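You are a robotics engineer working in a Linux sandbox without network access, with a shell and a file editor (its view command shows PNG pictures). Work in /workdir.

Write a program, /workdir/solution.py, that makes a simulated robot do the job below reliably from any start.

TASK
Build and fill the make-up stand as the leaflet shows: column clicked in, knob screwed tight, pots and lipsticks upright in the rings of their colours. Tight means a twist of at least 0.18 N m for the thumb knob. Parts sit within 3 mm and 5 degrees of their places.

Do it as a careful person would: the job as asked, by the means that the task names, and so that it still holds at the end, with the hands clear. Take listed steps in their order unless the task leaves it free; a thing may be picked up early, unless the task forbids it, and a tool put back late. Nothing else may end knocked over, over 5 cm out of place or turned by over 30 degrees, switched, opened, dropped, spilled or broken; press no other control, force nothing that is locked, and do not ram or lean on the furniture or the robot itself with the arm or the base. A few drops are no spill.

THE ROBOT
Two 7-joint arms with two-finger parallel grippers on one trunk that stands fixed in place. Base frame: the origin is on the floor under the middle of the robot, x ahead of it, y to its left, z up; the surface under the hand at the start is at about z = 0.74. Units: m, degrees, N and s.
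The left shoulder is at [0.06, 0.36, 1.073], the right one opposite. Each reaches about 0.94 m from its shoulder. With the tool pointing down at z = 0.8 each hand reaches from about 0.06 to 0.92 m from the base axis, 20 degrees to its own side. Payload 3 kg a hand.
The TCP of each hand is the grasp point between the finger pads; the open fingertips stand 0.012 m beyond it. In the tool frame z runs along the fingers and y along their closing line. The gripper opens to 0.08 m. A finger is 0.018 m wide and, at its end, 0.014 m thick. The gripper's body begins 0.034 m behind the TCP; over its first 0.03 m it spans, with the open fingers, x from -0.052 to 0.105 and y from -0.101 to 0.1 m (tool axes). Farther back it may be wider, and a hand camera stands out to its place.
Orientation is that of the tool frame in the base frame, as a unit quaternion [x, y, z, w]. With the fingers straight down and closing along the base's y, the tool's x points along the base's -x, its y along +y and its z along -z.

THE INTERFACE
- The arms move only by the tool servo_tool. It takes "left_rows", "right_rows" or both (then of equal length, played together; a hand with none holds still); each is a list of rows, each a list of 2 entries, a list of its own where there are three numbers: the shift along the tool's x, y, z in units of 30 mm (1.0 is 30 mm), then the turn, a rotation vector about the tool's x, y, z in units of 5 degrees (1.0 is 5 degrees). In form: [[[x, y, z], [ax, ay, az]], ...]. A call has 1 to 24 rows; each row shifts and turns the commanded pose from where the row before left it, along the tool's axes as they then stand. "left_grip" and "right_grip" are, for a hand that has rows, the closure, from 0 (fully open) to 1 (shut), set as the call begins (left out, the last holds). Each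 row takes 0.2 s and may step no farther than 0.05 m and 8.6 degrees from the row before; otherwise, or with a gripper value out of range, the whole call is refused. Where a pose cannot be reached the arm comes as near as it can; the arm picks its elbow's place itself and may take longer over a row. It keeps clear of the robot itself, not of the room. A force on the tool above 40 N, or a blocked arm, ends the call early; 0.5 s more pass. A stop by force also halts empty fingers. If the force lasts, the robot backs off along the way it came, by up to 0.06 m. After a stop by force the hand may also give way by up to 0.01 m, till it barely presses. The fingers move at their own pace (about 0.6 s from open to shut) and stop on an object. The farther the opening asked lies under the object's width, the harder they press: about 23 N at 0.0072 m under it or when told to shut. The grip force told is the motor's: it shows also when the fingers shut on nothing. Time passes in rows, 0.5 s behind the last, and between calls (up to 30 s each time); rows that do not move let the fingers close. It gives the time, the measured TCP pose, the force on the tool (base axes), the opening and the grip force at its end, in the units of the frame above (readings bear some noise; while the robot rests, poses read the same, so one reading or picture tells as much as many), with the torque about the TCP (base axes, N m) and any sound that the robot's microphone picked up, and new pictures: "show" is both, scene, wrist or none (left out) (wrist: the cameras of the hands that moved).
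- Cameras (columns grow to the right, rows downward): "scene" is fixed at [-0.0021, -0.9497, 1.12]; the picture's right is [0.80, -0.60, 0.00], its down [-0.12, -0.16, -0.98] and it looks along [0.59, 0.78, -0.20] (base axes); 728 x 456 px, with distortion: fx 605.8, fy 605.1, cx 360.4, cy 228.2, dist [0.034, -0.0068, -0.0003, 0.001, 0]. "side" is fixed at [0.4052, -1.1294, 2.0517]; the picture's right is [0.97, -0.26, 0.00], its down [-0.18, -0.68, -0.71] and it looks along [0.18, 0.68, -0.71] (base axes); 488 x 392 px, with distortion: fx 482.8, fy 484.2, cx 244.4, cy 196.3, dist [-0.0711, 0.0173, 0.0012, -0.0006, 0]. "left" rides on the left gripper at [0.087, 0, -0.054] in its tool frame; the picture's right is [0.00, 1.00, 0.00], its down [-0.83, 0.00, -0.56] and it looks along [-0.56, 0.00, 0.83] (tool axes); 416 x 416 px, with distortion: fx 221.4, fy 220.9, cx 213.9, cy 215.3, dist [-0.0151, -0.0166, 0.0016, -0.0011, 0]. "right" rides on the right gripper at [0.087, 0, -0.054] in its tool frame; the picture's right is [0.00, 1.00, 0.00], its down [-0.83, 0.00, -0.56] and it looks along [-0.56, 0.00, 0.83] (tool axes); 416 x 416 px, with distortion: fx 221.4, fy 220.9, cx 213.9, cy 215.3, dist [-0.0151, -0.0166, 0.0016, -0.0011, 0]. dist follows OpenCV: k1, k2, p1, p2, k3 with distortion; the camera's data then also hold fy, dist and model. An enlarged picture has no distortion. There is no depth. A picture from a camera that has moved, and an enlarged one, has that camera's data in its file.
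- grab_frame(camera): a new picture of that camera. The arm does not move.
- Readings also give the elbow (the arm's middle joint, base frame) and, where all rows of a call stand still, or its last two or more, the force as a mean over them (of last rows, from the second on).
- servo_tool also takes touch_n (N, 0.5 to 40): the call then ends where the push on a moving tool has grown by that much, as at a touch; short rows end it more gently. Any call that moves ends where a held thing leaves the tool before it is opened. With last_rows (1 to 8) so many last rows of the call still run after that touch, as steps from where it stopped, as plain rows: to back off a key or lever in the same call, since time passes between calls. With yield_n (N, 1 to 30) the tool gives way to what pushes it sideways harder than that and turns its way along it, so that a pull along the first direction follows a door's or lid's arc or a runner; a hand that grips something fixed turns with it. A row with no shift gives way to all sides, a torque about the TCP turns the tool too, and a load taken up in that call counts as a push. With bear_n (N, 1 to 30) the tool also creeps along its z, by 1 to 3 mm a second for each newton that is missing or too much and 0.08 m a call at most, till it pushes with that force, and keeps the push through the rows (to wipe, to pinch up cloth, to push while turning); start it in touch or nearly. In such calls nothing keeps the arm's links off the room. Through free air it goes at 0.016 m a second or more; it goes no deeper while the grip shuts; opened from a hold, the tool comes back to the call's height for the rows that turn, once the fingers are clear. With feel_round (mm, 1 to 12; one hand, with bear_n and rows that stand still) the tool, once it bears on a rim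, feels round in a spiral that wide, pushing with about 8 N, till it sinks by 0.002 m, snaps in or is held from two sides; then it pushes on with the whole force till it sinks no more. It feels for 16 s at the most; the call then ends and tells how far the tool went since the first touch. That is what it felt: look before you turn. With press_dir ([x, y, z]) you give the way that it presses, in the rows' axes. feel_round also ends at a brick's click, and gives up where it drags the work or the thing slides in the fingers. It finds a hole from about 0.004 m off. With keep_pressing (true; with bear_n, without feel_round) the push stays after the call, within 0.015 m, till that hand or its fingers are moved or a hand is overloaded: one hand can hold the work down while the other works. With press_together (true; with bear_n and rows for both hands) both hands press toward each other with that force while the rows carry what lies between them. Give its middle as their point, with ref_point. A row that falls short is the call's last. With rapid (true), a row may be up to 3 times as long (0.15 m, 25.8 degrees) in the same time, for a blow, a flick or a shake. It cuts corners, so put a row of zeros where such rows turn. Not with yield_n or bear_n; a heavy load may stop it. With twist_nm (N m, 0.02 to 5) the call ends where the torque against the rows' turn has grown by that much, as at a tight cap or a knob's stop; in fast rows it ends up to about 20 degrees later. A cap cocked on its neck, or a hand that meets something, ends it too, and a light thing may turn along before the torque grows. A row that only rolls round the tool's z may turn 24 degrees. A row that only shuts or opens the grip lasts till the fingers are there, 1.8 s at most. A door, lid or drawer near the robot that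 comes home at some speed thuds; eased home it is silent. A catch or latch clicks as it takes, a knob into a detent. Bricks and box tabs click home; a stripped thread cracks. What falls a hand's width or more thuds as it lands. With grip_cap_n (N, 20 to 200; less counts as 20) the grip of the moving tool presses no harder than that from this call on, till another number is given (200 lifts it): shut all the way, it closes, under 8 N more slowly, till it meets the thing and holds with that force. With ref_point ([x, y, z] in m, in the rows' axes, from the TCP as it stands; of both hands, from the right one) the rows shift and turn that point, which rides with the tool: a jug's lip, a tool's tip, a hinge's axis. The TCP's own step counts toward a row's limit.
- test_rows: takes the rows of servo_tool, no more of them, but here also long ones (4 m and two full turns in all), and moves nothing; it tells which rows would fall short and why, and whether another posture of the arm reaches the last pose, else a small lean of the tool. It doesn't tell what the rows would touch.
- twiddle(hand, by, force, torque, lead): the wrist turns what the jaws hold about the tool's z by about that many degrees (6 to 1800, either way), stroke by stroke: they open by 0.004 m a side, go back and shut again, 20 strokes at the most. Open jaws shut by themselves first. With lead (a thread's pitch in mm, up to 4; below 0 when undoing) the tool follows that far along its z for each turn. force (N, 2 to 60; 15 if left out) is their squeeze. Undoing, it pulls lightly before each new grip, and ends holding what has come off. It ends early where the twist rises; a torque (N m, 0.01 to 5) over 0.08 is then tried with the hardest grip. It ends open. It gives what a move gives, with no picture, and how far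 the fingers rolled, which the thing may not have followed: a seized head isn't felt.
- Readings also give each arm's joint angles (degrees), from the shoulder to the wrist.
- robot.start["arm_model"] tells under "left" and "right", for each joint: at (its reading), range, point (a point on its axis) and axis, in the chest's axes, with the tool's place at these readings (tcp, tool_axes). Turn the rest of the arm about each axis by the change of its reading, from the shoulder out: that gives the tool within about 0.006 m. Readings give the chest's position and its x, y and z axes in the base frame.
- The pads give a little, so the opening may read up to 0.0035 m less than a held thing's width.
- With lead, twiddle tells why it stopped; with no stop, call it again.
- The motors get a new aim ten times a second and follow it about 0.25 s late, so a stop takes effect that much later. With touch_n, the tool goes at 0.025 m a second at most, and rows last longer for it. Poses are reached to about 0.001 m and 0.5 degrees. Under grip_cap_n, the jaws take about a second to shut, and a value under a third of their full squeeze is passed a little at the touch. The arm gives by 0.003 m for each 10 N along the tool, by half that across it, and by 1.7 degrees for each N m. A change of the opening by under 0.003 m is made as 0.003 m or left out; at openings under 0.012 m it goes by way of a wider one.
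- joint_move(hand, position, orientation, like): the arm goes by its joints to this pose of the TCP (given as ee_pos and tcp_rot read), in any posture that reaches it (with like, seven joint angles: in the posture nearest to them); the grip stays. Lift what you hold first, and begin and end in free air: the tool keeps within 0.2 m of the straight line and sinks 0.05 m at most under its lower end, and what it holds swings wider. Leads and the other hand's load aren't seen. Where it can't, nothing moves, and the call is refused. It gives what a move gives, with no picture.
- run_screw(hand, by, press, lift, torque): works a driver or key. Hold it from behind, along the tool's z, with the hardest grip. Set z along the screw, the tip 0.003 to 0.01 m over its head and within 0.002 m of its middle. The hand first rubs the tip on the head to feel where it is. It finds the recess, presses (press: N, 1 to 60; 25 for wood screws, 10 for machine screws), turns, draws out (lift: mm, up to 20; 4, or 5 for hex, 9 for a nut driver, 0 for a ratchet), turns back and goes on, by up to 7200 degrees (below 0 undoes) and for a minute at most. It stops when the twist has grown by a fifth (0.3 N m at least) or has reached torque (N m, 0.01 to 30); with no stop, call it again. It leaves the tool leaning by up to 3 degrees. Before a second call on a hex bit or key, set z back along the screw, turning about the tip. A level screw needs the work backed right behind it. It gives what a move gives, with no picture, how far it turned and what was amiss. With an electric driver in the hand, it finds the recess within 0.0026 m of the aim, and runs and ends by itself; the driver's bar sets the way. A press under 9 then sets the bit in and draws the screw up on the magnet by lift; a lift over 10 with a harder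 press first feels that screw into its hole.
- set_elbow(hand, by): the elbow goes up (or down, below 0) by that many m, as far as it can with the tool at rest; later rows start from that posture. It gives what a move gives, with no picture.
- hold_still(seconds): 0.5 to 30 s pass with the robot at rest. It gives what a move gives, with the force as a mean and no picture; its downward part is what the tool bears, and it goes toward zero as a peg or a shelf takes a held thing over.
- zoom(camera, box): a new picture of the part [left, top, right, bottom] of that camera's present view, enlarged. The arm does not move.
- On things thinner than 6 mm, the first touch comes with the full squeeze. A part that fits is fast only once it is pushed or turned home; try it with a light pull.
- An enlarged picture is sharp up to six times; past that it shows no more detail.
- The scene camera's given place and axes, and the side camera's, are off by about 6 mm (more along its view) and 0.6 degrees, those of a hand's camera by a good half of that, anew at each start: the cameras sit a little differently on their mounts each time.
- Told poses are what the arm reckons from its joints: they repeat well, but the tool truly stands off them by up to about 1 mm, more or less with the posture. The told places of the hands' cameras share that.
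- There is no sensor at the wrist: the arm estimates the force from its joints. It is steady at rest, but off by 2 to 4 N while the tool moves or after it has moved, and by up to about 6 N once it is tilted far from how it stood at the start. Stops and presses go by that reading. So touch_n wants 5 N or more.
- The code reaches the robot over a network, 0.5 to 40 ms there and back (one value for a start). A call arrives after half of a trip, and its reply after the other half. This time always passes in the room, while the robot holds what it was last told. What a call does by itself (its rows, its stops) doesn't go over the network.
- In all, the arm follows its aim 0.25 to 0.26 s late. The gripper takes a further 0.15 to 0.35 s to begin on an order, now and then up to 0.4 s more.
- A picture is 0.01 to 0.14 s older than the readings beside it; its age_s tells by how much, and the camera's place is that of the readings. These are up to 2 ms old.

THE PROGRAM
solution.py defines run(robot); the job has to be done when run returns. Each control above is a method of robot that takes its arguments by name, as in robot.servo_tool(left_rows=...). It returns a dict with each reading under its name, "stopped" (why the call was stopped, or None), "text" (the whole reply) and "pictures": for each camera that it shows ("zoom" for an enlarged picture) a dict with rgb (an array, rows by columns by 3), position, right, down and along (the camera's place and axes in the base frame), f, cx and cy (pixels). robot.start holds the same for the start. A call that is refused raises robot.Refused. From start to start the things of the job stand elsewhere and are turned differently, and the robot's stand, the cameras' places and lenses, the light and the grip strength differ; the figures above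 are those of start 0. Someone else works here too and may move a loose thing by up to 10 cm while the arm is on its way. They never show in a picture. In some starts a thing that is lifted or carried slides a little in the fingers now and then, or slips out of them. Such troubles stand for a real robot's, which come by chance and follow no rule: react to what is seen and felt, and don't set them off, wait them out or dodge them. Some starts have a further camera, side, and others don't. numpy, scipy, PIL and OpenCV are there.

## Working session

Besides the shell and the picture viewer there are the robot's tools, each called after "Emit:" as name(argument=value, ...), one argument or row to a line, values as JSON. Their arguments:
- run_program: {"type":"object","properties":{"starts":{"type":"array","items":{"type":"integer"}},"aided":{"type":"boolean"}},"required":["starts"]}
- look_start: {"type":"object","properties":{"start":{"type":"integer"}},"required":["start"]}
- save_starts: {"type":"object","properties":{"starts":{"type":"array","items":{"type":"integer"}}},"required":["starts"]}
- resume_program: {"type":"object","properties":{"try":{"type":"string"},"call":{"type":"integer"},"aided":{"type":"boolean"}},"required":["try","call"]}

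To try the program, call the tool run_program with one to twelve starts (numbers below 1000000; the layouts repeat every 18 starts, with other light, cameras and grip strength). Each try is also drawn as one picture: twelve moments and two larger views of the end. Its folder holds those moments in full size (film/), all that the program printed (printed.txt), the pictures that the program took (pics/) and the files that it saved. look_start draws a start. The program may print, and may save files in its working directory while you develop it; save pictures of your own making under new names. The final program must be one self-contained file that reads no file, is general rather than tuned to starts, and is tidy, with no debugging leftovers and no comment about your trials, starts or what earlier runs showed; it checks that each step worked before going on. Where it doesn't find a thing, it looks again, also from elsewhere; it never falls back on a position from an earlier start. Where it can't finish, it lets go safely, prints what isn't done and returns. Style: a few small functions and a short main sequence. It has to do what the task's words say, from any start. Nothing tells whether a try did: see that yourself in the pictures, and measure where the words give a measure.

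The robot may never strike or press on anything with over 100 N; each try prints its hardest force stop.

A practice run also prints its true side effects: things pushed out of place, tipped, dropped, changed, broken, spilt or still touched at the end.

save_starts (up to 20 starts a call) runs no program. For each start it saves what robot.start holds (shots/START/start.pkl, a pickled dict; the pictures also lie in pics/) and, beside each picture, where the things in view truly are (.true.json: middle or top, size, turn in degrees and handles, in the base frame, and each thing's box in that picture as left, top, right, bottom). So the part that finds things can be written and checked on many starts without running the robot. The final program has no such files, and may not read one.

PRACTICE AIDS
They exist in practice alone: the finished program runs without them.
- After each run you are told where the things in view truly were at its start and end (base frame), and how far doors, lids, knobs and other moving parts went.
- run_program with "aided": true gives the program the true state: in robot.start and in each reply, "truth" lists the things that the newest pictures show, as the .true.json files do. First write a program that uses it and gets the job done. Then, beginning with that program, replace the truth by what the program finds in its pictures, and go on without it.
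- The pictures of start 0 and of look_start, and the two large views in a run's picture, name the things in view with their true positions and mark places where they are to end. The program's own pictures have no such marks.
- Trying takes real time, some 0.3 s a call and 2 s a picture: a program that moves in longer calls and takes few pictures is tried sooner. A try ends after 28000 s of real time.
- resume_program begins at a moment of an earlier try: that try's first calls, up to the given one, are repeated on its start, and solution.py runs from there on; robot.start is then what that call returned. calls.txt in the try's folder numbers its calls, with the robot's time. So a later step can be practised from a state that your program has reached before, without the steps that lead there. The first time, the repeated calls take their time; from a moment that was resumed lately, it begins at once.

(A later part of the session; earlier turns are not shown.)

```bash
cd /workdir && cat src/c_vision.py
```

```text
# ---------------------------------------------------------------- seeing

ANY = (-999, 999)
COLOURS = {                                        # ranges of hue, saturation and brightness
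    'green': ((85, 170), (0.30, 2), (0.08, 9)), 'pink': ((322, 368), (0.22, 0.66), (0.2, 9)),
    'red': ((345, 372), (0.68, 2), (0.1, 9)), 'orange': ((13, 30), (0.74, 2), (0.15, 9)),
    'purple': ((262, 335), (0.35, 2), (0.04, 0.7)), 'brass': ((34, 75), (0.70, 2), (0.06, 9)),
    'wood': ((25, 46), (0.33, 0.74), (0.2, 9)), 'tray': ((80, 190), (0.09, 0.4), (0.1, 0.6)),
    'white': (ANY, (-1, 0.27), (0.52, 9)), 'shade': ((-60, 65), (-1, 0.38), (0.15, 9)),
    'dark': (ANY, ANY, (-1, 0.42)), 'black': (ANY, ANY, (-1, 0.22))}


def sample(image, uv):
    uv = uv.astype(np.float32)
    return cv2.remap(image, uv[..., 0], uv[..., 1], cv2.INTER_LINEAR, borderMode=cv2.BORDER_REPLICATE)


class View:
    """An undistorted picture with its camera's pose and the things known to stand in the way."""

    def __init__(self, picture, camera, gain, screens=()):
        self.rgb = cv2.GaussianBlur(picture['rgb'] * np.float32(gain / 255), (0, 0), 0.6)
        self.hsv = cv2.split(cv2.cvtColor(self.rgb, cv2.COLOR_RGB2HSV))
        self.f, self.middle = picture['f'], np.array([picture['cx'], picture['cy']])
        self.camera, self.screens, self.maps = camera, list(screens), {}

    def colour(self, name):
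        """How well each pixel suits a colour, from 0 to 1."""
        if name == 'edge' and name not in self.maps:
            change = cv2.morphologyEx(self.rgb, cv2.MORPH_GRADIENT, np.ones((5, 5))).max(2)
            self.maps[name] = np.clip(change / (self.hsv[2] + 0.2) * 5 - 0.4, 0, 1)
        if name == 'plastic' and name not in self.maps:
            self.maps[name] = np.maximum(self.colour('white'), self.colour('shade'))
        if name not in self.maps:
            mid = np.mean(COLOURS[name][0])
            values = (self.hsv[0] - mid + 180) % 360 - 180 + mid, self.hsv[1], self.hsv[2]
            self.maps[name] = np.prod([np.clip(np.minimum(v - low, high - v) / soft + 0.5, 0, 1) for v, (low, high), soft
                                       in zip(values, COLOURS[name], (5, 0.1, 0.1))], axis=0, dtype=np.float32)
        return self.maps[name]

    def balance(self):
        """The gains that make the white things neutral and give the table its usual brightness."""
        bright = np.median(self.hsv[2][self.colour('wood') > 0.5])
        white = np.median(self.rgb[(self.hsv[1] < 0.27) & (self.hsv[2] > bright)], axis=0)
        gains = (white[0] / white) ** 0.7
        return gains * 0.64 / bright if np.isfinite(gains).all() else 1.0

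    def project(self, points):
        local = apply(inv(self.camera), points)
        depth = np.maximum(local[..., 2], 1e-3)
        return local[..., :2] / depth[..., None] * self.f + self.middle, depth

    def sees(self, points, others, thing=None, solid=None):
        """Which points are in the picture and not hidden, except by that solid of that thing."""
        uv = self.project(points)[0]
        seen = ((uv > 3) & (uv < np.array(self.rgb.shape[1::-1]) - 4)).all(-1)
        for other in others + self.screens if seen.any() else []:
            back = inv(other.pose)
            eye, local = apply(back, self.camera[:3, 3]), apply(back, points)
            for s in other.kind.solids:
                if s.planes is not None and not (s is solid and other is thing):
                    seen &= ~s.blocks(eye, local)
        return seen

    def outline(self, thing, solid, others):
        """Visible points of a solid's outline, with their outward normals in the picture."""
        corners = apply(thing.pose, solid.corners)
        uv = self.project(corners)[0]
        if len(corners) == 2:
            a, b = np.array([0]), np.array([1])
        else:
            a = cv2.convexHull(uv.astype(np.float32), returnPoints=False)[:, 0]
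            b = np.roll(a, -1)
        sides = uv[b] - uv[a]
        length = norm(sides, axis=1) + 1e-9
        ends = np.cumsum(length)
        along = np.arange(1, ends[-1], max(3, ends[-1] / 150))
        k = np.searchsorted(ends, along)
        share = ((ends[k] - along) / length[k])[:, None]
        points = corners[a[k]] * share + corners[b[k]] * (1 - share)
        seen = self.sees(points, others, thing, solid)
        return points[seen], (sides[k][:, ::-1] * [1, -1] / length[k, None])[seen]

    def edges(self, uv, normals, colour, reach):
        """Pixels along each normal to the edge at which the colour ends, and that edge's strength."""
        steps = np.arange(-reach - 2, reach + 2.1, 0.5)
        line = uv[:, None] + steps[:, None] * normals[:, None]
        across = (normals[:, ::-1] * [1, -1])[:, None]
        rgb, own = (sum(sample(image, line + k * across) for k in (-1, 0, 1)) / 3
                    for image in (self.rgb, self.colour(colour)))
        change = norm(rgb[:, 6:-2] - rgb[:, 2:-6], axis=2) / (norm(rgb[:, 4:-4], axis=2) + 0.2)
        inner, outer = own[:, :-8], own[:, 8:]
        gate = 0.04 + 0.16 * inner + 0.8 * np.maximum(inner - outer, 0)
        strength = np.minimum(change, 0.3 + 0.1 * change) * gate
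        rows, best = np.arange(len(uv)), strength.argmax(1)
        window = np.clip(best[:, None] + np.arange(-2, 3), 1, change.shape[1] - 2)
        peak = window[rows, change[rows[:, None], window].argmax(1)]
        before, top, after = (change[rows, peak + k] for k in (-1, 0, 1))
        fine = np.clip(0.5 * (before - after) / np.minimum(before - 2 * top + after, -1e-6), -1, 1)
        return steps[peak + 4] + 0.5 * fine, strength[rows, best]


def fit(group, views, shift, turn, others=(), search=6 * MM, frame=None):
    """Moves a group of things as one until their outlines lie on the edges in the views.

    shift (mm) and turn (degrees) say how far they may be off along and about the frame's axes.
    Returns the share of the visible outline that then has an edge.
    """
    frame = pose(group[0].corners().mean(0)) if frame is None else frame
    spread = np.r_[np.broadcast_to(shift, 3) * MM, np.radians(np.broadcast_to(turn, 3))]
    others = group + [o for o in others if o not in group and norm(o.pose[:2, 3] - frame[:2, 3]) < 0.15]
    prior, moved, match = np.diag(1 / np.maximum(spread, 1e-7) ** 2), np.zeros(6), 0.0
    for scale in (1, 1, 1, 0.5, 0.5, 0.25, 0.25, 0.1, 0.1, 0.1):
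        H, g, hits = prior.copy(), -prior @ moved, []
        for view, (thing, solid) in product(views, [(t, s) for t in group for s in t.kind.solids if s.colour]):
            points, normals = view.outline(thing, solid, others)
            if not len(points):
                continue
            uv, depth = view.project(points)
            pixel = depth.mean() / view.f
            reach = np.ceil(max(search * scale / pixel, 2.5))
            offset, strength = view.edges(uv, normals, solid.colour, reach)
            slope = np.c_[normals * view.f, -((uv - view.middle) * normals).sum(1)] / depth[:, None]
            slope = slope @ view.camera[:3, :3].T @ frame[:3, :3]
            J = np.c_[slope, np.cross(apply(inv(frame), points), slope)]
            noise = max(reach / 4, 0.6)
            weight = np.clip(strength / 0.1, 0, 1) / (noise ** 2 + offset ** 2) / (4 + (0.3 * MM / pixel) ** 2)
            H += J.T @ (J * weight[:, None])
            g += J.T @ (weight * offset)
            hits.append(np.clip(strength / 0.05, 0, 1) * (abs(offset) < max(1.8, 0.5 * MM / pixel)))
        if not hits:
            return 0.0
        step = np.linalg.solve(H, g)
        moved += step
        for thing in group:
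            thing.pose = frame @ pose(step[:3], *np.degrees(step[:2:-1])) @ inv(frame) @ thing.pose
        match = np.concatenate(hits).mean()
    return match


def marked(thing, views, others):
    """How clearly the views show the band or stud where the thing's pose says it is."""
    if thing.kind.mark is None:
        return 0
    rows, clarity = apply(thing.pose, thing.kind.mark), []
    outward = unit(thing.kind.mark[:, 4] * [1, 1, 0]) @ thing.pose[:3, :3].T
    for view in views:
        facing = (unit(view.camera[:3, 3] - rows[:, 4]) * outward).sum(1)
        seen = view.sees(rows[:, 4], [thing] + others) & (facing > max(0.8 * facing.max(), 0.15))
        if seen.any():
            tone = np.log(sample(view.rgb, view.project(rows[seen])[0]) + 0.05)
            clarity += list(((tone - tone[:, :1]) * (tone - tone[:, -1:])).sum(2).max(1).clip(0, 0.16) ** 0.5)
    return sum(clarity) / (len(clarity) + 1) / 0.4


def rest_fit(thing, views, others, search=6 * MM):
    """Fits a thing that keeps its lean and, nearly, its height."""
    return fit([thing], views, (4, 4, 1), (0, 0, 6 * (len(thing.kind.yaws(thing.pose, 90)) > 1)), others, search)


def identify(thing, views, others):
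    """Fits a resting thing, also in the poses that look much the same, and keeps the best."""
    others = [o for o in others if o is not thing and norm(o.pose[:3, 3] - thing.pose[:3, 3]) < 0.15]
    trials = [Thing(thing.kind, T) for T in thing.pose @ np.array([pose()] + thing.kind.twins)
              if abs(T[2, :3]).max() > abs(thing.pose[2, :3]).max() - 0.01]
    matches = [rest_fit(trial, views, others) for trial in trials]
    merits = [match + marked(trial, views, others) - 0.1 * (trial.pose[2, 2] < -0.5) + 0.04 * (trial is trials[0])
              for match, trial in zip(matches, trials)]
    thing.pose = trials[np.argmax(merits)].pose
    return matches[np.argmax(merits)]


class Survey:
    """The table seen from above, merged from several views into maps of colour at any height."""
    CELL, PAD = 2 * MM, 125
    GRID = np.stack(np.meshgrid(np.arange(0.46, 1.08, CELL), np.arange(-0.58, 0.82, CELL), indexing='ij'), -1)

    def __init__(self, views):
        self.views, self.layers, self.open = views, {}, []
        for view in views:
            mask = np.zeros(view.rgb.shape[:2], np.float32)
            mask[2:-2, 2:-2] = 1
            for screen in view.screens:
                for solid in screen.kind.solids:
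                    uv = view.project(apply(screen.pose, solid.corners))[0]
                    cv2.fillConvexPoly(mask, cv2.convexHull(uv.astype(np.int32)), 0)
            self.open.append(mask)
        wood = (self.average(pose((0, 0, TABLE)), np.zeros((1, 3)), 'wood') > 0.5).astype(np.uint8)
        patches = cv2.findContours(cv2.morphologyEx(wood, cv2.MORPH_OPEN, np.ones((4, 4))),
                                   cv2.RETR_EXTERNAL, cv2.CHAIN_APPROX_SIMPLE)[0]
        self.table = cv2.fillConvexPoly(wood * 0, cv2.convexHull(max(patches, key=cv2.contourArea)), 1)

    def layer(self, colour, z):
        """For each cell, how well the views agree that this colour is there at this height."""
        key = colour, round(z / (3 * MM))
        if key not in self.layers:
            cells = np.array([[0, self.CELL, self.GRID[0, 0, 0]], [self.CELL, 0, self.GRID[0, 0, 1]],
                              [0, 0, key[1] * 3 * MM], [0, 0, 1]])
            total, count = 0, 0.2
            for view, mask in zip(self.views, self.open):
                K = np.array([[view.f, 0, view.middle[0]], [0, view.f, view.middle[1]], [0, 0, 1]])
                warped = cv2.warpPerspective(np.dstack([view.colour(colour) * mask, mask]), K @ inv(view.camera)[:3] @ cells,
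                                             self.GRID.shape[1::-1], flags=cv2.INTER_LINEAR | cv2.WARP_INVERSE_MAP)
                total, count = total + warped[..., 0], count + warped[..., 1]
            self.layers[key] = np.pad(total / count, self.PAD)
        return self.layers[key]

    def average(self, T, points, colour):
        rows, columns = self.GRID.shape[:2]
        total = np.zeros((rows, columns), np.float32)
        for x, y, z in apply(T, points):
            i, j = self.PAD + round(x / self.CELL), self.PAD + round(y / self.CELL)
            total += self.layer(colour, z)[i:i + rows, j:j + columns]
        return total / len(points)

    def score(self, kind, T):
        core = np.prod([self.average(T, *marks) + 0.02 for marks in kind.core], axis=0) ** (1 / len(kind.core))
        return core * (1 - np.max([self.average(T, *marks) for marks in kind.halo], axis=0)) * self.table

    def guesses(self, kind, count):
        """The likeliest poses of a kind of part, for each way that it can rest."""
        found = []
        for rest in kind.rests:
            yaws = range(-90, 90, 6) if kind.symmetry or abs(rest[2, 2]) < 0.5 else [0]
            poses = [pose((0, 0, (TABLE + TRAY) / 2), yaw) @ rest for yaw in yaws]
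            scores = np.array([self.score(kind, T) for T in poses])
            best = scores.max(0)
            for _ in range(count):
                i, j = np.unravel_index(best.argmax(), best.shape)
                found.append((best[i, j], pose((*self.GRID[i, j], 0)) @ poses[scores[:, i, j].argmax()]))
                best[norm(self.GRID - self.GRID[i, j], axis=-1) < 0.015] = -1
        return sorted(found, key=lambda guess: -guess[0])
```

```bash
cd /workdir && cat src/d_hand.py
```

```text
# ---------------------------------------------------------------- the hands

DOWN = pose(pitch=180)
MOUNT = pose((0.087, 0, -0.0535), pitch=-34.2) @ pose(yaw=90)
HOVER, TRAVEL = 0.08, 1.0
WRIST_REACH, WRIST_TURN = 0.7165, 150


def hand_boxes(width):
    """The hand's bulk as ranges of x, y and z in mm. Each box has a twin at negative y."""
    y = width / MM / 2
    return np.array([[(-9, 9), (y, y + 14), (-8, 12)], [(-10, 10), (y + 6, y + 21), (-16, -8)],
                     [(-11, 11), (y + 6, y + 27), (-35, -16)], [(-21, 21), (0, 102), (-104, -35)],
                     [(-52, -21), (0, 18), (-82, -39)], [(70, 105), (0, 14), (-82, -45)],
                     [(21, 70), (0, 6), (-104, -74)], [(-48, 48), (0, 80), (-260, -104)]])


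def pad_edges(width):
    edges = np.array([[(8.5, 10.3, 7.5), (8.5, 10.3, -4.7)], [(7.5, 8.85, -5.7), (-7.5, 8.85, -5.7)],
                      [(7.5, 3.8, 11), (7.5, 8.8, 11)], [(-8.5, 7.8, -5.7), (-8.5, 2.8, -5.7)]]) * MM
    edges[..., 1] += width / 2
    return Kind('pads', [Solid(e, 'black', False) for e in [*edges, *(edges * [1, -1, 1])[:, ::-1]]], 0)


class Hand:
    def __init__(self, robot, side):
        self.robot, self.side, self.sign = robot, side, 1 if side == 'left' else -1
        self.shoulder = np.array([0.06, 0.36 * self.sign, 1.073])
        self.mount, self.gain, self.sounds = MOUNT, 1.0, ''
        self.load, self.hold = None, None          # what it holds, and the tool's pose in that
        self.origin, self.held_width = None, 0     # the tool's pose and opening when it took hold
        self.read(robot.start)

    def read(self, reply):
        self.pose = pose(reply[self.side + '_ee_pos'])
        self.pose[:3, :3] = Rotation.from_quat(reply[self.side + '_tcp_rot']).as_matrix()
        self.width = reply[self.side + '_grip_width']
        self.force, self.twist = np.array(reply[self.side + '_force']), reply[self.side + '_wrist_torque'][2]
        if self.load:
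            self.load.pose = self.pose @ inv(self.hold)
        return reply

    def reach(self, tools):
        """For tool poses, the distance from the shoulder to the wrist, with the elbow up."""
        z = tools[..., :3, 2]
        flange = tools[..., :3, 3] - 0.207 * z - self.shoulder
        forearm = flange * [1, 1, 0]
        for _ in range(4):
            wrist = flange - 0.088 * unit(forearm - (forearm * z).sum(-1, keepdims=True) * z)
            reach = norm(wrist, axis=-1)
            slope = (np.arcsin(wrist[..., 2] / reach) - np.radians(12.1)
                     - np.arccos(np.minimum((reach ** 2 + 0.0476) / (0.7856 * reach), 1)))[..., None]
            forearm = unit(wrist * [1, 1, 0]) * np.cos(slope) + np.sin(slope) * [0, 0, 1]
        return reach

    def yaw(self, tools):
        """For tool poses, the arm's bearing and the hand's turn about the vertical, from the middle of its range."""
        R = tools @ DOWN
        middle = heading(tools[..., :3, 3] - self.shoulder) - 45 * self.sign
        return middle, wrapped(np.degrees(np.arctan2(R[..., 1, 0] - R[..., 0, 1], R[..., 0, 0] + R[..., 1, 1])) - middle)

    def strain(self, tools):
        """How awkward tool poses are for this arm; infinite where it can't take them."""
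        reach, turn = self.reach(tools), abs(self.yaw(tools)[1])
        cost = (np.maximum(reach - 0.69, 0) / 0.01) ** 2 + np.maximum(turn - 120, 0) / 20
        return np.where((reach < WRIST_REACH) & (turn < WRIST_TURN), cost, np.inf)

    def within_reach(self, tool):
        while self.reach(tool) > WRIST_REACH:
            tool = pose(2 * MM * unit((self.shoulder - tool[:3, 3]) * [1, 1, 0])) @ tool
        return tool

    def rows(self, poses):
        steps = [inv(a) @ b for a, b in zip([self.pose] + poses, poses)]
        return [[(T[:3, 3] / 0.03).tolist(), (turn_of(T) / 5).tolist()] for T in steps]

    def follow(self, poses, **options):
        """Plays a list of close poses. Returns why it stopped early, or None."""
        rows = self.rows(poses)
        for k in range(0, len(rows), 24):
            reply = self.read(self.robot.servo_tool(**{self.side + '_rows': rows[k:k + 24]}, **options))
            self.sounds += reply['text'] if self.load else ''
            if reply['stopped']:
                return reply['stopped']
        return None

    def move(self, goal, step=0.02, **options):
        return self.follow(steps_between(self.pose, goal, step, 5), **options)

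    def settle(self, goal):
        """Goes to a near pose as exactly as the arm can."""
        for _ in range(3):
            if self.move(goal, 0.01):
                raise Trouble(f'the {self.side} hand met something')
            if norm(self.pose[:3, 3] - goal[:3, 3]) < 0.3 * MM:
                break

    def lower(self, goal, beyond=4 * MM, force=7):
        """Goes down to the goal and a little beyond, until it touches. Returns the height left."""
        if self.pose[2, 3] < goal[2, 3] + 6 * MM or not self.move(raised(goal, 5 * MM), 4 * MM, touch_n=force):
            self.move(raised(goal, -beyond), 1.2 * MM, touch_n=force)
        return self.pose[2, 3] - goal[2, 3]

    def sink(self, goal):
        """Lowers the held part into a hole, feeling round where it catches. Returns whether it is down."""
        for _ in range(3):
            if self.lower(goal) < 2 * MM:
                return True
            self.check_load()
            self.follow([self.pose] * 2, bear_n=8, feel_round=4, press_dir=(-self.pose[2, :3]).tolist())
            goal = raised(self.pose, goal[2, 3] - self.pose[2, 3])
        return self.pose[2, 3] - goal[2, 3] < 2 * MM

    def click(self):
        for force in (15, 26):
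            self.lower(self.pose, 12 * MM, force)
            if 'snap' in self.sounds:
                return
        raise Trouble('the column does not click in')

    def screw(self, height):
        """Runs the held knob down its thread, to that height of the tool, and makes sure it is tight."""
        self.load = None
        for _ in range(5):
            if self.read(self.robot.twiddle(hand=self.side, by=1080, force=20, torque=0.25, lead=1.25))['stopped']:
                break
        self.set_width(0)
        slack = self.twist
        for _ in range(20):
            self.follow([self.pose @ pose(yaw=2)] * 4)
            if self.twist - slack > 0.28 and self.pose[2, 3] < height + 2.5 * MM:
                return
        raise Trouble('the knob does not get tight')

    def check_load(self):
        if self.load and self.width < self.held_width - 2 * MM:
            name, self.load = self.load.kind.name, None
            raise Trouble(f'the {name} has slipped out of the fingers')

    def release(self):
        self.load = None
        self.set_width(self.width + 12 * MM)
        self.lift()

    def let_go(self):
        """Puts back what the hand still holds, and withdraws it upward."""
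        self.follow([self.pose])
        if self.load and self.width > self.held_width - 2 * MM:
            self.travel(raised(self.origin, 0.04))
            self.lower(self.origin)
        if self.pose[2, 3] < TRAVEL - 0.02:
            self.release()
        self.load = None

    def lift(self, by=HOVER):
        self.follow(steps_between(self.pose, raised(self.pose, by / 4), 5 * MM, 5)
                    + steps_between(raised(self.pose, by / 4), raised(self.pose, by), 0.015, 5))

    def set_width(self, width):
        self.follow([self.pose] * 3, **{self.side + '_grip': float(np.clip(1 - width / OPEN, 0, 1))})

    def route(self, goal, height):
        """Up, across with the fingers pointing down and the last joint inside its range, and down."""
        first, last = (raised(T, max(height - T[2, 3], 0)) for T in (self.pose, goal))
        yaw0, yaw1 = (middle + np.clip(turn, -WRIST_TURN, WRIST_TURN) for middle, turn in map(self.yaw, (first, last)))
        across = [pose(first[:3, 3] * (1 - s) + last[:3, 3] * s, yaw0 * (1 - s) + yaw1 * s) @ DOWN
                  for s in np.linspace(0, 1, 2 + int(abs(yaw1 - yaw0) / 80))]
        return [self.within_reach(T) for T in (first, *across, last)] + [goal]

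    def travel(self, goal, height=TRAVEL):
        corners = [self.pose] + self.route(goal, height)
        stopped = self.follow([T for a, b in zip(corners, corners[1:]) if norm(a - b) > 0.002
                               for T in steps_between(a, b, 0.035, 8)] + [goal])
        self.check_load()
        if stopped or norm(self.pose[:3, 3] - goal[:3, 3]) > 0.015:
            raise Trouble(f'the {self.side} hand did not get there: {stopped}')

    def park(self):
        rest = pose((0.45, 0.5 * self.sign, 1.08)) @ DOWN
        if norm(self.pose - rest) > 0.05:
            self.travel(rest)

    def zoom(self, points=None):
        """A picture that frames the points, or a wide one."""
        frame = [28, 0, 388, 360]
        if points is not None:
            local = apply(inv(self.pose @ self.mount), points)
            uv = (local[:, :2] / np.maximum(local[:, 2:], 0.02) * 221 + 211).clip(0, 416)
            half = np.clip(np.ptp(uv, axis=0).max() / 2 * 1.12 + 12, 35, 208)
            middle = ((uv.min(0) + uv.max(0)) / 2).clip(half, 416 - half)
            frame = [*(middle - half).tolist(), *(middle + half).tolist()]
        return self.robot.zoom(camera=self.side, box=frame)['pictures']['zoom']

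    def look(self, points=None):
        bulk = [Solid(box(x, np.array(y) * side, z)) for x, y, z in hand_boxes(self.width)[:3] for side in (1, -1)]
        bulk.append(Solid(box((-21, 21), (-102, 102), (-50, -35))))
        return View(self.zoom(points), self.pose @ self.mount, self.gain, [Thing(Kind('hand', bulk, 0), self.pose)])

    def calibrate(self):
        """Finds how the camera truly sits on the hand, from the finger pads in its picture."""
        pads = Thing(pad_edges(self.width), pose())
        views = [View(self.zoom(apply(self.pose, box((-12, 12), (34 * side, 58 * side), (-10, 14)))), MOUNT, 1.0)
                 for side in (1, -1)]
        fit([pads], views, 4, 0.05, search=7 * MM)
        if fit([pads], views, 4, 0.5, search=1 * MM, frame=MOUNT) > 0.7:
            self.mount = inv(pads.pose) @ MOUNT

    def survey(self):
        views = []
        self.set_width(OPEN)
        for x, y in ((0.66, 0.06), (0.72, 0.25), (0.68, 0.44)):
            self.travel(pose((x, y * self.sign + 0.06, 1.05)) @ DOWN)
            if not views:
                self.gain = self.gain * self.look().balance()
            views.append(self.look())
        self.park()
        return views
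```

```bash
cd /workdir && cat src/e_scene.py
```

```text
# ---------------------------------------------------------------- the scene and the planning of holds

@cache
def surface(kind):
    """Points all over a part, close enough that no piece of the hand slips between them."""
    points = []
    for solid in kind.solids:
        points.append(solid.corners[::1 + len(solid.corners) // 100])
        if solid.planes is not None:
            low, high = solid.corners.min(0), solid.corners.max(0)
            grid = np.array(list(product(*(np.linspace(a, b, 2 * int((b - a) / (16 * MM)) + 3) for a, b in zip(low, high)))))
            points.append(grid[abs(solid.depth_outside(grid) + 3 * MM) < 3.1 * MM])
    return np.vstack(points)


def overlaps(thing, others):
    """Whether a thing would take up room that another one fills."""
    for other in [o for o in others if o.kind not in TRAYS]:
        points = apply(inv(other.pose) @ thing.pose, surface(thing.kind))
        depth = np.min([s.depth_outside(points) for s in other.kind.solids if s.planes is not None], axis=0)
        if (depth < 2 * MM).mean() > 0.06:
            return True
    return False


def clearance(tools, width, cloud):
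    """For each tool pose, the hand's least distance from the table and a cloud of points."""
    boxes = (hand_boxes(width) * MM).astype(np.float32)
    middles, halves = boxes.mean(2), np.ptp(boxes, axis=2) / 2
    up = tools[:, 2, :3]
    lowest = tools[:, 2, 3, None] + np.c_[up[:, 0], -abs(up[:, 1]), up[:, 2]] @ middles.T - abs(up) @ halves.T
    gaps = lowest.min(1) - TABLE + 1 * MM
    for k in np.flatnonzero(gaps > 0):
        local = (cloud - tools[k, :3, 3].astype(np.float32)) @ tools[k, :3, :3].astype(np.float32)
        local[:, 1] = abs(local[:, 1])
        local = local[(local[:, 2] < 0.025) & (local[:, 1] < 0.115) & (abs(local[:, 0] - 0.026) < 0.092)]
        if len(local):
            gaps[k] = min(gaps[k], norm(np.maximum(abs(local[:, None] - middles) - halves, 0), axis=2).min())
    return gaps


@cache
def grips_of(kind):
    """Those grips in which the open hand stays clear of the part itself."""
    aloft = pose((0, 0, 2))
    return [g for g in kind.grips if clearance((aloft @ g.approach)[None], g.opening, apply(aloft, surface(kind))) > 2 * MM]


def best_place(hand, places, hold, opening, cloud):
    """Of several poses of a part, the one that suits a hold best, and what that costs."""
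    tools = places @ hold
    costs = hand.strain(tools)
    usable = np.isfinite(costs)
    if usable.any():
        gaps = clearance(tools[usable], opening, cloud)
        costs[usable] += np.where(gaps > 2.5 * MM, (np.maximum(12 * MM - gaps, 0) / (4 * MM)) ** 2, np.inf)
    return costs.min(), places[costs.argmin()]


@dataclass
class Plan:
    cost: float
    hand: Hand
    thing: Thing
    grip: Grip
    start: np.ndarray                              # the pose of the thing in which the grip is meant
    goal: np.ndarray = None


class Scene:
    """What is where: the loose things, and the parts of the stand from the base on."""

    def __init__(self):
        self.loose, self.built, self.table = [], [], None

    def things(self, but=None):
        return [t for t in self.built + self.loose if t is not but]

    def cloud(self, but=None, near=None):
        points = np.vstack([apply(t.pose, surface(t.kind)) for t in self.things(but)]).astype(np.float32)
        return points if near is None else points[norm(points[:, :2] - near[:2, 3], axis=1) < 0.25]

    def floor(self, thing):
        """The height of the table or tray under a thing."""
        for other in self.loose:
            if other.kind in TRAYS and thing.kind not in TRAYS:
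                inside = abs(apply(inv(other.pose), thing.corners().mean(0))) < other.kind.solids[0].corners.max(0)
                if inside[:2].all():
                    return TRAY
        return TABLE

    def find(self, survey, kind, count):
        """Adds up to so many loose things of a kind that the survey shows."""
        found = []
        for score, T in survey.guesses(kind, 4 * count + 2):
            thing = Thing(kind, T)
            thing.pose = raised(T, self.floor(thing) - (TABLE + TRAY) / 2)
            if score > 0.1 and not overlaps(thing, self.things()):
                found.append((score * identify(thing, survey.views, self.things()) ** 0.5, thing))
        self.dbg = sorted([round(q, 2) for q, _ in found])[::-1]
        for quality, thing in sorted(found, key=lambda pair: -pair[0]):
            if quality > 0.12 and count and not overlaps(thing, self.things()):
                self.loose.append(thing)
                count -= 1

    def place(self, seat):
        return self.built[0].pose @ seat.pose

    def marks(self):
        """The parts by which the stand is measured."""
        return [t for t in self.built if t.kind is DECK] or [t for t in self.built if t.kind in (BASE, COLUMN)]

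    def move_stand(self, change):
        for thing in self.built:
            thing.pose = change @ thing.pose

    def fit_stand(self, views, search=6 * MM):
        marks = [replace(t) for t in self.marks()]
        match = fit(marks, views, (4, 4, 1), (0, 0, 4), [t for t in self.things() if t not in self.marks()], search)
        self.move_stand(marks[0].pose @ inv(self.marks()[0].pose))
        return match

    def find_stand(self, survey):
        """Finds the stand where it was last seen, or else wherever the survey shows its base."""
        if self.built and self.fit_stand(survey.views, 12 * MM) > 0.5:
            return
        self.built = self.built or [Thing(BASE, pose())]
        for _, T in survey.guesses(BASE, 3):
            like = min(raised(T, (TABLE - TRAY) / 2) @ np.array(BASE.turns()), key=lambda T: norm(T - self.built[0].pose))
            self.move_stand(like @ inv(self.built[0].pose))
            if self.fit_stand(survey.views, 10 * MM) > 0.4:
                return
        raise Trouble('the base is not to be seen')

    def room(self, but):
        """For each cell of the table, how far it is to the nearest thing or edge."""
        free = self.table.copy()
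        for thing in self.things(but):
            cells = (thing.corners()[:, :2] - Survey.GRID[0, 0]) / Survey.CELL
            cv2.fillConvexPoly(free, cv2.convexHull(cells[:, ::-1].astype(np.int32)), 0)
        return cv2.distanceTransform(free, cv2.DIST_L2, 5) * Survey.CELL

    def pickups(self, hands, thing, rough=False):
        """The ways in which a hand can take a thing, cheapest first."""
        cloud, places = self.cloud(thing, thing.pose), thing.pose @ np.array(thing.kind.turns())
        plans = []
        for hand, grip in product(hands, [g for g in grips_of(thing.kind) if rough or not g.rough]):
            cost, start = best_place(hand, places, grip.approach, grip.opening, cloud)
            if np.isfinite(cost):
                plans.append(Plan(cost + grip.cost, hand, thing, grip, start))
        return sorted(plans, key=lambda plan: plan.cost)

    def landing(self, plan, hold):
        """The cost of putting a thing at its goal with a hold, and the best of its like poses there."""
        places = plan.goal @ np.array(plan.thing.kind.turns())
        return best_place(plan.hand, places, hold, plan.grip.width + 12 * MM, self.cloud(plan.thing, plan.goal))

    def complete(self, pickups, goal):
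        """The cheapest of the pickups with which the thing can also be put at the goal, or None."""
        best = None
        for plan in pickups:
            if best and plan.cost > best.cost:
                break
            plan = replace(plan, goal=goal)
            plan.cost += self.landing(plan, plan.grip.hold)[0]
            if plan.cost < (best.cost if best else np.inf):
                best = plan
        return best

    def free_places(self, thing):
        """The poses in which a thing could rest on the bare table, and how much room each leaves round it."""
        rest = thing.kind.rests[0]
        places = np.array([pose(yaw=yaw) @ rest for yaw in (range(0, 360, 20) if abs(rest[2, 2]) < 0.5 else [0])])
        spots = Survey.GRID[::10, ::10].reshape(-1, 1, 2)
        outlines = (places[:, :2, :3] @ surface(thing.kind)[::4].T + places[:, :2, 3:]).transpose(0, 2, 1)
        cells = ((spots[:, None] + outlines - Survey.GRID[0, 0]) / Survey.CELL).astype(int)
        room = np.pad(self.room(thing), Survey.PAD)[cells[..., 0] + Survey.PAD, cells[..., 1] + Survey.PAD].min(2)
        i, j = np.nonzero(room > 0.02)
        places = places[j]
        places[:, :3, 3] += np.c_[spots[i, 0], np.full(len(i), TABLE)]
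        return places, room[i, j]

    def staging(self, hands, thing, goal):
        """A plan that puts a thing down on the bare table, where it can be taken for the goal; or None."""
        pickups, (places, room) = self.pickups(hands, thing, rough=True)[:60], self.free_places(thing)
        if not pickups or not len(places):
            return None
        likes = places[:, None] @ np.array(thing.kind.turns()[::2 if thing.kind is not COLUMN else 1])
        onward = [Plan(g.cost, hand, thing, g, None, goal) for hand in hands for g in grips_of(thing.kind) if not g.rough]
        onward = [replace(plan, cost=plan.cost + self.landing(plan, plan.grip.hold)[0]) for plan in onward]
        guess = sum(np.min([plan.cost + plan.hand.strain(likes @ plan.grip.hold).min(1) for plan in plans], axis=0)
                    for plans in (pickups, onward)) + 60 * np.maximum(0.07 - room, 0)
        plans, start = [], thing.pose
        for there in places[np.argsort(guess)[:min(150, np.isfinite(guess).sum())]]:
            thing.pose = there
            second = self.complete(self.pickups(hands, thing), goal)
            thing.pose = start
            for like in [there] + [there @ pose(yaw=90)] * (thing.kind is COLUMN) if second else []:
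                if first := self.complete(pickups, like):
                    plans.append(replace(first, cost=first.cost + second.cost))
            if len(plans) >= 12:
                break
        return min(plans, key=lambda plan: plan.cost, default=None)
```

```bash
cd /workdir && cat src/f_job.py; cat hook.py; cat full.py; cat dv.py
```

```text
# ---------------------------------------------------------------- the job

SEEN = 0.3                                         # the least share of an outline that counts as seen


class Job:
    def __init__(self, robot):
        self.robot, self.scene = robot, Scene()
        self.hands = [Hand(robot, 'left'), Hand(robot, 'right')]
        self.open = [seat for stage in STAGES for seat in stage]
        for hand in self.hands:
            hand.calibrate()

    def use(self, hand):
        for other in self.hands:
            if other is not hand:
                other.park()
        return hand

    def survey(self):
        """Looks over the whole table and finds the stand and all that is not built in yet."""
        survey = Survey([view for hand in self.hands for view in self.use(hand).survey()])
        scene = self.scene
        scene.loose, scene.table = [], survey.table
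        for kind in (*TRAYS, LEAFLET):
            scene.find(survey, kind, 1)
        scene.find_stand(survey)
        for kind in (DECK, COLUMN, KNOB, DIVIDER, *POTS.values(), *STICKS.values()):
            scene.find(survey, kind, sum(seat.kind is kind for seat in self.open))

    def measure(self, hand, thing):
        """Measures a resting thing from where the hand is."""
        turn = 4 if thing.kind.symmetry or abs(thing.pose[2, 2]) < 0.5 else 0
        if fit([thing], [hand.look(thing.corners())], (4, 4, 1), (0, 0, turn), self.scene.things()) < SEEN:
            raise Trouble(f'the {thing.kind.name} is not where it was')

    def measure_stand(self, hand):
        view = hand.look(np.vstack([t.corners() for t in self.scene.marks()]))
        if self.scene.fit_stand([view]) < SEEN:
            raise Trouble('the stand is not where it was')
        return view

    def measure_load(self, hand, turns=(0,)):
        """Measures how the held part sits between the fingers, allowing for a slip."""
        load = hand.load
        hand.check_load()
        view, trials = hand.look(load.corners()), []
        for yaw, (slip, penalty) in product(turns, ((2, 0), (8, 0.04))):
            trial = Thing(load.kind, load.pose @ pose(yaw=yaw))
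            match = fit([trial], [view], (slip, 0.3, slip), (0.5, slip, 0.5), self.scene.things(load), 2 * slip * MM, hand.pose)
            trials.append((match - penalty, trial.pose))
        match, T = max(trials, key=lambda trial: trial[0])
        if match < SEEN:
            raise Trouble(f'the {load.kind.name} has slipped in the fingers')
        load.pose, hand.hold = T, inv(T) @ hand.pose

    def grasp(self, plan):
        hand, thing, grip = self.use(plan.hand), plan.thing, plan.grip
        turn = inv(thing.pose) @ plan.start
        hand.set_width(grip.opening)
        hand.travel(raised(plan.start @ grip.approach, HOVER))
        self.measure(hand, thing)
        tool = thing.pose @ turn @ grip.approach
        hand.move(raised(tool, HOVER * 0.75))
        if hand.lower(tool, 0) > 2.5 * MM:
            raise Trouble(f'something is in the way to the {thing.kind.name}')
        hand.set_width(0)
        if not -3.5 * MM < hand.width - grip.width < (14 if grip.rough else 1.5) * MM:
            raise Trouble(f'the fingers missed the {thing.kind.name}')
        hand.load, hand.hold, hand.origin, hand.held_width = thing, grip.hold, hand.pose, min(hand.width, grip.width)
        hand.sounds = ''

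    def take(self, plan):
        """Picks a part up. Returns the turn, among its like poses, in which it can be put at its goal."""
        hand = plan.hand
        self.grasp(plan)
        hand.lift()
        self.measure_load(hand, (0, 90) if plan.thing.kind is COLUMN and not plan.grip.rough else (0,))
        cost, end = self.scene.landing(plan, hand.hold)
        if not np.isfinite(cost):
            raise Trouble(f'the {plan.thing.kind.name} sits badly in the hand')
        return inv(plan.goal) @ end

    def draw_base(self):
        """Slides the empty base by its rim to where both hands can work on it."""
        scene, base = self.scene, self.scene.built[0]
        spots = Survey.GRID[scene.room(base) > BASE_RADIUS * MM + 0.012]
        if len(scene.built) > 1 or not len(spots):
            return
        far = np.max([norm(spots - hand.shoulder[:2], axis=1) for hand in self.hands], axis=0)
        yaw = heading(base.pose[:3, 0])
        goal = pose((*spots[far.argmin()], base.pose[2, 3]), yaw + np.clip(yaw % 90, 25, 65) - yaw % 90)
        cloud = scene.cloud(base)
        for plan in scene.pickups(self.hands, base) if norm(goal - base.pose) > 0.05 else []:
            hand, turn = plan.hand, inv(base.pose) @ plan.start
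            if best_place(hand, (goal @ turn)[None], plan.grip.hold, plan.grip.opening, cloud)[0] < 6:
                self.grasp(plan)
                hand.hold = inv(base.pose) @ hand.pose
                stopped = hand.move(goal @ hand.hold, 6 * MM)
                hand.release()
                if stopped:
                    raise Trouble('the base did not slide')
                self.measure_stand(hand)
                return

    def nudge(self, thing):
        """Draws one end of a lying part nearer, with the shut fingertips pressed on its top."""
        ends = apply(thing.pose, box([0], [0], (14, thing.kind.solids[0].corners[:, 2].max() / MM - 14)))
        hand, end = min(product(self.hands, ends), key=lambda pair: norm(pair[0].shoulder - pair[1]))
        bearing = heading(hand.shoulder - end)
        tool = pose((*end[:2], thing.corners()[:, 2].max() + 15 * MM), bearing) @ pose(pitch=220)
        if abs(thing.pose[2, 2]) > 0.5 or not np.isfinite(hand.strain(tool)):
            raise Trouble(f'the {thing.kind.name} is out of reach')
        self.use(hand).set_width(0)
        hand.travel(raised(tool, 0.05))
        before = thing.pose
        self.measure(hand, thing)
        hand.lower(pose(thing.pose[:3, 3] - before[:3, 3]) @ tool, 6 * MM, 9)
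        hand.move(pose(polar(0.03, bearing, -1 * MM)) @ hand.pose, 3 * MM)
        hand.lift()
        hand.set_width(OPEN)
        self.survey()

    def restage(self, thing, seat):
        """Brings a part to a free spot from which it can be taken in the way its seat needs."""
        plan = self.scene.staging(self.hands, thing, self.scene.place(seat))
        if not plan:
            return self.nudge(thing)
        hand = plan.hand
        turn = self.take(plan)
        hand.travel(raised(plan.goal @ turn @ hand.hold, 0.03))
        self.measure_load(hand)
        hand.lower(plan.goal @ turn @ hand.hold)
        hand.release()
        thing.pose = plan.goal @ turn

    def insert(self, plan, seat):
        """Takes a part and puts it in its seat, steering by the hand's camera and by touch."""
        turn, hand, scene = self.take(plan), plan.hand, self.scene

        def tool(height=0.0):
            return raised(scene.place(seat) @ turn, height) @ hand.hold

        for attempt in range(3):
            past = pose((-0.08 if seat.kind is DECK else 0, 0, 0))
            (hand.settle if attempt else hand.travel)(tool(seat.depth + 0.03) @ past)
            self.measure_stand(hand)
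            hand.settle(tool(seat.depth + 8 * MM))
            self.measure_load(hand)
            if seat.kind is not DECK:
                self.measure_stand(hand)
            hand.settle(tool(seat.depth + 2 * MM))
            if hand.sink(tool(seat.play - 2 * MM)):
                break
            self.measure_load(hand)
            if hand.pose[2, 3] < tool(seat.play)[2, 3]:
                break
            hand.lift(tool(seat.depth + 0.03)[2, 3] - hand.pose[2, 3])
        else:
            raise Trouble(f'the {seat.kind.name} does not go in')
        if seat.kind is COLUMN:
            hand.click()
        if seat.kind is KNOB:
            hand.screw(tool()[2, 3])
        hand.release()
        self.confirm(hand, plan.thing, seat)

    def confirm(self, hand, thing, seat):
        """Checks from above that a part sits in its seat, and counts it as built in."""
        scene = self.scene
        thing.pose = scene.place(seat)
        view = self.measure_stand(hand)
        thing.pose = scene.place(seat)
        match = fit([thing], [view], 2, 1, scene.things(), 5 * MM)
        if match < SEEN or norm(thing.pose[:3, 3] - scene.place(seat)[:3, 3]) > 4 * MM:
            raise Trouble(f'the {seat.kind.name} is not in its seat')
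        thing.pose = scene.place(seat)
        scene.loose.remove(thing)
        scene.built.append(thing)
        self.open.remove(seat)

    def fill(self, stage):
        """Fits the parts of one step of the leaflet, the easiest first."""
        scene = self.scene
        for _ in range(3 * len(stage) + 3):
            seats = [seat for seat in stage if seat in self.open]
            if not seats:
                return
            parts = [t for t in scene.loose if any(t.kind is seat.kind for seat in seats)]
            if not parts:
                raise Trouble(f'the {seats[0].kind.name} is not to be seen')
            plans = [(plan, seat) for thing in parts for pickups in [scene.pickups(self.hands, thing)]
                     for seat in seats if seat.kind is thing.kind
                     if (plan := scene.complete(pickups, scene.place(seat)))]
            if plans:
                self.insert(*min(plans, key=lambda pair: pair[0].cost))
            else:
                self.restage(parts[0], next(seat for seat in seats if seat.kind is parts[0].kind))
        raise Trouble(f'the {seats[0].kind.name} cannot be taken as its seat needs')


def run(robot):
    job = Job(robot)
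    for _ in range(6):
        try:
            job.survey()
            job.draw_base()
            for stage in STAGES:
                job.fill(stage)
            break
        except Trouble as trouble:
            print(f'Looking again: {trouble}.')
            for hand in job.hands:
                hand.let_go()
    for hand in job.hands:
        hand.park()
    print('Not done: ' + ', '.join(seat.kind.name for seat in job.open) if job.open else 'The stand is built and filled.')
# dev instrumentation: logs calls and fits to log.txt, overlays to fit_NNN.png, state to state_NNN.pkl
import sys,pickle,traceback,time,re,numpy as np,cv2
import sol
from sol import *
from dv import overlay,KINDS
from PIL import Image
LOG=open('log.txt','w',buffering=1); N=[0]; JOB=[None]
def log(*a): print('[%d]'%N[0],*a,file=LOG)
def f1(v,k=1): return '('+' '.join('%.1f'%x for x in np.ravel(v)*k)+')'
class Spy:
    def __init__(s,r): s.r=r; s.start=r.start; s.Refused=r.Refused
    def __getattr__(s,n):
        def call(**k):
            N[0]+=1; rep=getattr(s.r,n)(**k)
            if n in('zoom','grab_frame','test_rows'): return rep
            h=k.get('hand') or ('left' if 'left_rows' in k else 'right')
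            o={a:b for a,b in k.items() if 'rows' not in a}
            extra=[l for l in rep['text'].split('\n') if not re.match(r'(left|right)[_ ]|time|chest',l) and l.strip()]
            txt=' '.join(l for l in extra if not l.startswith('stopped')); st=rep['stopped'] or ''; touch='changed by as much' in st
            st='touch' if touch else re.sub(r'stopped in row \d+ \(\w+ hand\): |; the commanded.*','',st)
            if n!='servo_tool' or (st and not touch) or txt or set(o)-{'touch_n',h+'_grip'}: log('  ',n[:5],h[0],' '.join('%s=%s'%(a[:5],b) for a,b in o.items() if a not in('hand','press_dir')),f1(rep[h+'_ee_pos'],1000),'F',f1(rep[h+'_force']),'w%.1f'%(1000*rep[h+'_grip_width']),st[:200],txt[:500])
            return rep
        return call
_fit=sol.fit
def fitlog(group,views,*a,**k):
    if len(a)>4: k['frame']=a[4]; a=a[:4]
    b=group[0].pose.copy(); m=_fit(group,views,*a,**k)
    if len(views)==1 and group[0].kind.name!='pads' and not('frame' in k and a[3]>.01 and m<LAST[0]+.04):
        F=k.get('frame'); F=pose(b[:3,3]) if F is None else F; D=inv(F)@group[0].pose@inv(b)@F
        log('held' if 'frame' in k else 'fit',group[0].kind.name.split()[-1],'m%.2f'%m,f1(D[:3,3],1000),f1(turn_of(D)) if 'frame' in k else 'yaw %.1f at %s'%(turn_of(D)[2],f1(group[0].pose[:3,3],1000)))
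        Image.fromarray(overlay(views[0],group,1,[o for o in (a[2] if len(a)>2 else []) if o not in group])).save('fit_%03d_%s.jpg'%(N[0],group[0].kind.name.split()[-1]),quality=88)
        v=views[0]; pickle.dump(dict(rgb=(v.rgb*200).clip(0,255).astype('u1'),camera=v.camera,f=v.f,middle=v.middle,before=b,after=[(KINDS.index(t.kind),t.pose) for t in group],others=[(KINDS.index(t.kind),t.pose) for t in (a[2] if len(a)>2 else []) if t not in group],tool=v.screens[0].pose,width=[h.width for h in JOB[0].hands]),open('fit_%03d_%s.pkl'%(N[0],group[0].kind.name.split()[-1]),'wb'))
    LAST[0]=m
    return m
LAST=[0]
sol.fit=fitlog
def dump(job):
    ts=lambda L:[(KINDS.index(t.kind),t.pose) for t in L]; seats=[s for st in STAGES for s in st]
    pickle.dump(dict(loose=ts(job.scene.loose),built=ts(job.scene.built),table=job.scene.table,open=[seats.index(s) for s in job.open],hands=[(h.mount,h.gain) for h in job.hands]),open('state_%03d.pkl'%N[0],'wb'))
def load(robot,f):
    d=pickle.load(open(f,'rb')); job=Job.__new__(Job); seats=[s for st in STAGES for s in st]
    c=Hand.calibrate; Hand.calibrate=lambda s:None; job.__init__(robot); Hand.calibrate=c
    job.scene.loose,job.scene.built=([Thing(KINDS[k],T) for k,T in d[n]] for n in('loose','built')); job.scene.table=d['table']; job.open=[seats[i] for i in d['open']]
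    for h,(m,g) in zip(job.hands,d['hands']): h.mount,h.gain=m,g
    N[0]=int(f[-7:-4]); return job
def wrap(cls,name,before=None,after=None):
    f=getattr(cls,name)
    def g(s,*a,**k):
        if before: before(s,*a,**k)
        r=f(s,*a,**k)
        if after: after(s,r,*a,**k)
        return r
    setattr(cls,name,g)
def pd(p):
    T=p.start@p.grip.approach
    return '%s %s cost %.1f tilt %.0f dir %.0f cam %.0f reach %.3f at %s'%(p.thing.kind.name,p.hand.side,p.cost,np.degrees(np.arccos(min(1,-T[2,2]))),heading(T[:3,2]),heading(T[:3,0]),p.hand.reach(T),f1(T[:3,3],1000))
wrap(Job,'__init__',lambda s,r:JOB.__setitem__(0,s))
wrap(Job,'grasp',lambda s,p,*a,**k:(log('GRASP',pd(p)),dump(s)))
wrap(Hand,'lower',None,lambda s,r,*a,**k:log('lower %.1f'%(1000*r),f1(s.pose[:2,3]-a[0][:2,3],1000),'Fz %.0f'%s.force[2]))
def keep(s,vs):
    V=[]
    for v in vs: w=View.__new__(View); w.__dict__.update(v.__dict__); w.maps={}; V.append(w)
    pickle.dump(V,open('views_%03d.pkl'%N[0],'wb'))
wrap(Survey,'__init__',keep)
wrap(Trouble,'__init__',lambda s,*a:log('TROUBLE',*a))
import sys; sys.path.insert(0,'/workdir')
import hook, sol
def run(robot):
    sol.run(hook.Spy(robot))
# dev helpers for sol.py
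import numpy as np, cv2, pickle, truth, time
from PIL import Image
import sol
from sol import *
np.set_printoptions(suppress=True,linewidth=200,precision=2)
def overlay(v,things,sc=1,others=()):
    im=cv2.resize((v.rgb.clip(0,1)*255).astype('u1'),None,fx=sc,fy=sc,interpolation=cv2.INTER_CUBIC)
    for t in things:
        for s in t.kind.solids:
            if not s.colour: continue
            P,n=v.outline(t,s,list(things)+list(others))
            for u in (v.project(P)[0]+.5)*sc-.5: cv2.circle(im,tuple(np.round(u*16).astype(int).tolist()),8,(0,255,255),-1,cv2.LINE_AA,4)
    return im
def sheet(ims,cols,f='v/a.png'):
    ims=list(ims)+[ims[0]*0]*(-len(ims)%cols)
    Image.fromarray(np.vstack([np.hstack(ims[i:i+cols]) for i in range(0,len(ims),cols)])).save(f)
def told(p):
    T=np.eye(4); u,_,vt=np.linalg.svd(np.array([p['right'],p['down'],p['along']]).T); T[:3,:3]=u@vt; T[:3,3]=p['position']; return T
def T_true(s): return list({(t['name'],tuple(np.round(t['centre'],3))):t for t in truth.things(s)}.values())
class FakeRobot:
    start=pickle.load(open('/workdir/shots/0/start.pkl','rb'))
COUNTS=[(TRAYS[0],1),(TRAYS[1],1),(LEAFLET,1),(BASE,1),(DECK,1),(COLUMN,1),(KNOB,1),(DIVIDER,4)]+[(k,2) for k in [*POTS.values(),*STICKS.values()]]
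def detect(vs):
    S=Survey(vs); sc=Scene()
    sc.log=[]
    for k,n in COUNTS: sc.find(S,k,n); sc.log.append((k.name[:3],sc.dbg[n-1:n+1]))
    sc.table=S.table; return S,sc
def errs(sc,s):
    TT=T_true(s%18); out=[]
    for t in sc.loose:
        c=[np.array(x['centre'])-t.corners().min(0)/2-t.corners().max(0)/2 for x in TT if t.kind.name not in ('tray','leaflet') and all(w in x['name'] for w in t.kind.name.split())]
        if c: out.append(min(c,key=norm)*-1000)
    return np.array(out)
def topmap(S,sc):
    im=np.dstack([S.layer(c,TABLE)[S.PAD:-S.PAD,S.PAD:-S.PAD]*120 for c in('wood','tray','white')]).astype('u1').copy()
    for p in sc.cloud():
        i,j=((p[:2]-S.GRID[0,0])/S.CELL).astype(int)
        if 0<=i<im.shape[0] and 0<=j<im.shape[1]: im[i,j]=(255,255,int(np.clip((p[2]-.74)*3000,0,255)))
    return im[::-1,::-1]

def oldviews(s):
    from ortho import logof
    vs=[]
    for h in('left','right'):
        L=[p for p in logof(s) if p['hand']==h]; H=Hand(FakeRobot,h); q=[p for p in L if p['tag']=='finger']; H.width=q[0]['w']; q=iter(q)
        H.zoom=lambda points=None: next(q); H.calibrate()
        for k,p in enumerate([p for p in L if p['tag']=='survey'][:2][::-1]):
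            H.pose=pose(p['p']); H.pose[:3,:3]=p['R']; H.zoom=lambda points=None:p
            if k==0: H.gain=H.look().balance()
            vs.append(H.look())
    return vs
KINDS=[k for k,n in COUNTS]
def save(sc,f): pickle.dump(([(KINDS.index(t.kind),t.pose) for t in sc.loose],sc.table),open(f,'wb'))
def loadscene(s):
    sc=Scene(); L,sc.table=pickle.load(open(f'/workdir/v/scene{s}.pkl','rb')); sc.loose=[Thing(KINDS[n],T) for n,T in L]; return sc
def loadfit(f,side=0):
    d=pickle.load(open(f,'rb')); H=Hand(FakeRobot,'left'); H.pose=d['tool']; H.width=d['width'][side] if len(d['width'])>1 else d['width'][0]
    H.zoom=lambda p=None:dict(rgb=d['rgb'],f=d['f'],cx=d['middle'][0],cy=d['middle'][1]); v=H.look()
    v.rgb=d['rgb'].astype('f4')/200; v.hsv=cv2.split(cv2.cvtColor(v.rgb,cv2.COLOR_RGB2HSV)); v.camera=d['camera']
    return v,[Thing(KINDS[k],T) for k,T in d['after']],[Thing(KINDS[k],T) for k,T in d['others']],d
def f1(v,k=1): return '('+' '.join('%5.1f'%x for x in np.ravel(v)*k)+')'
```

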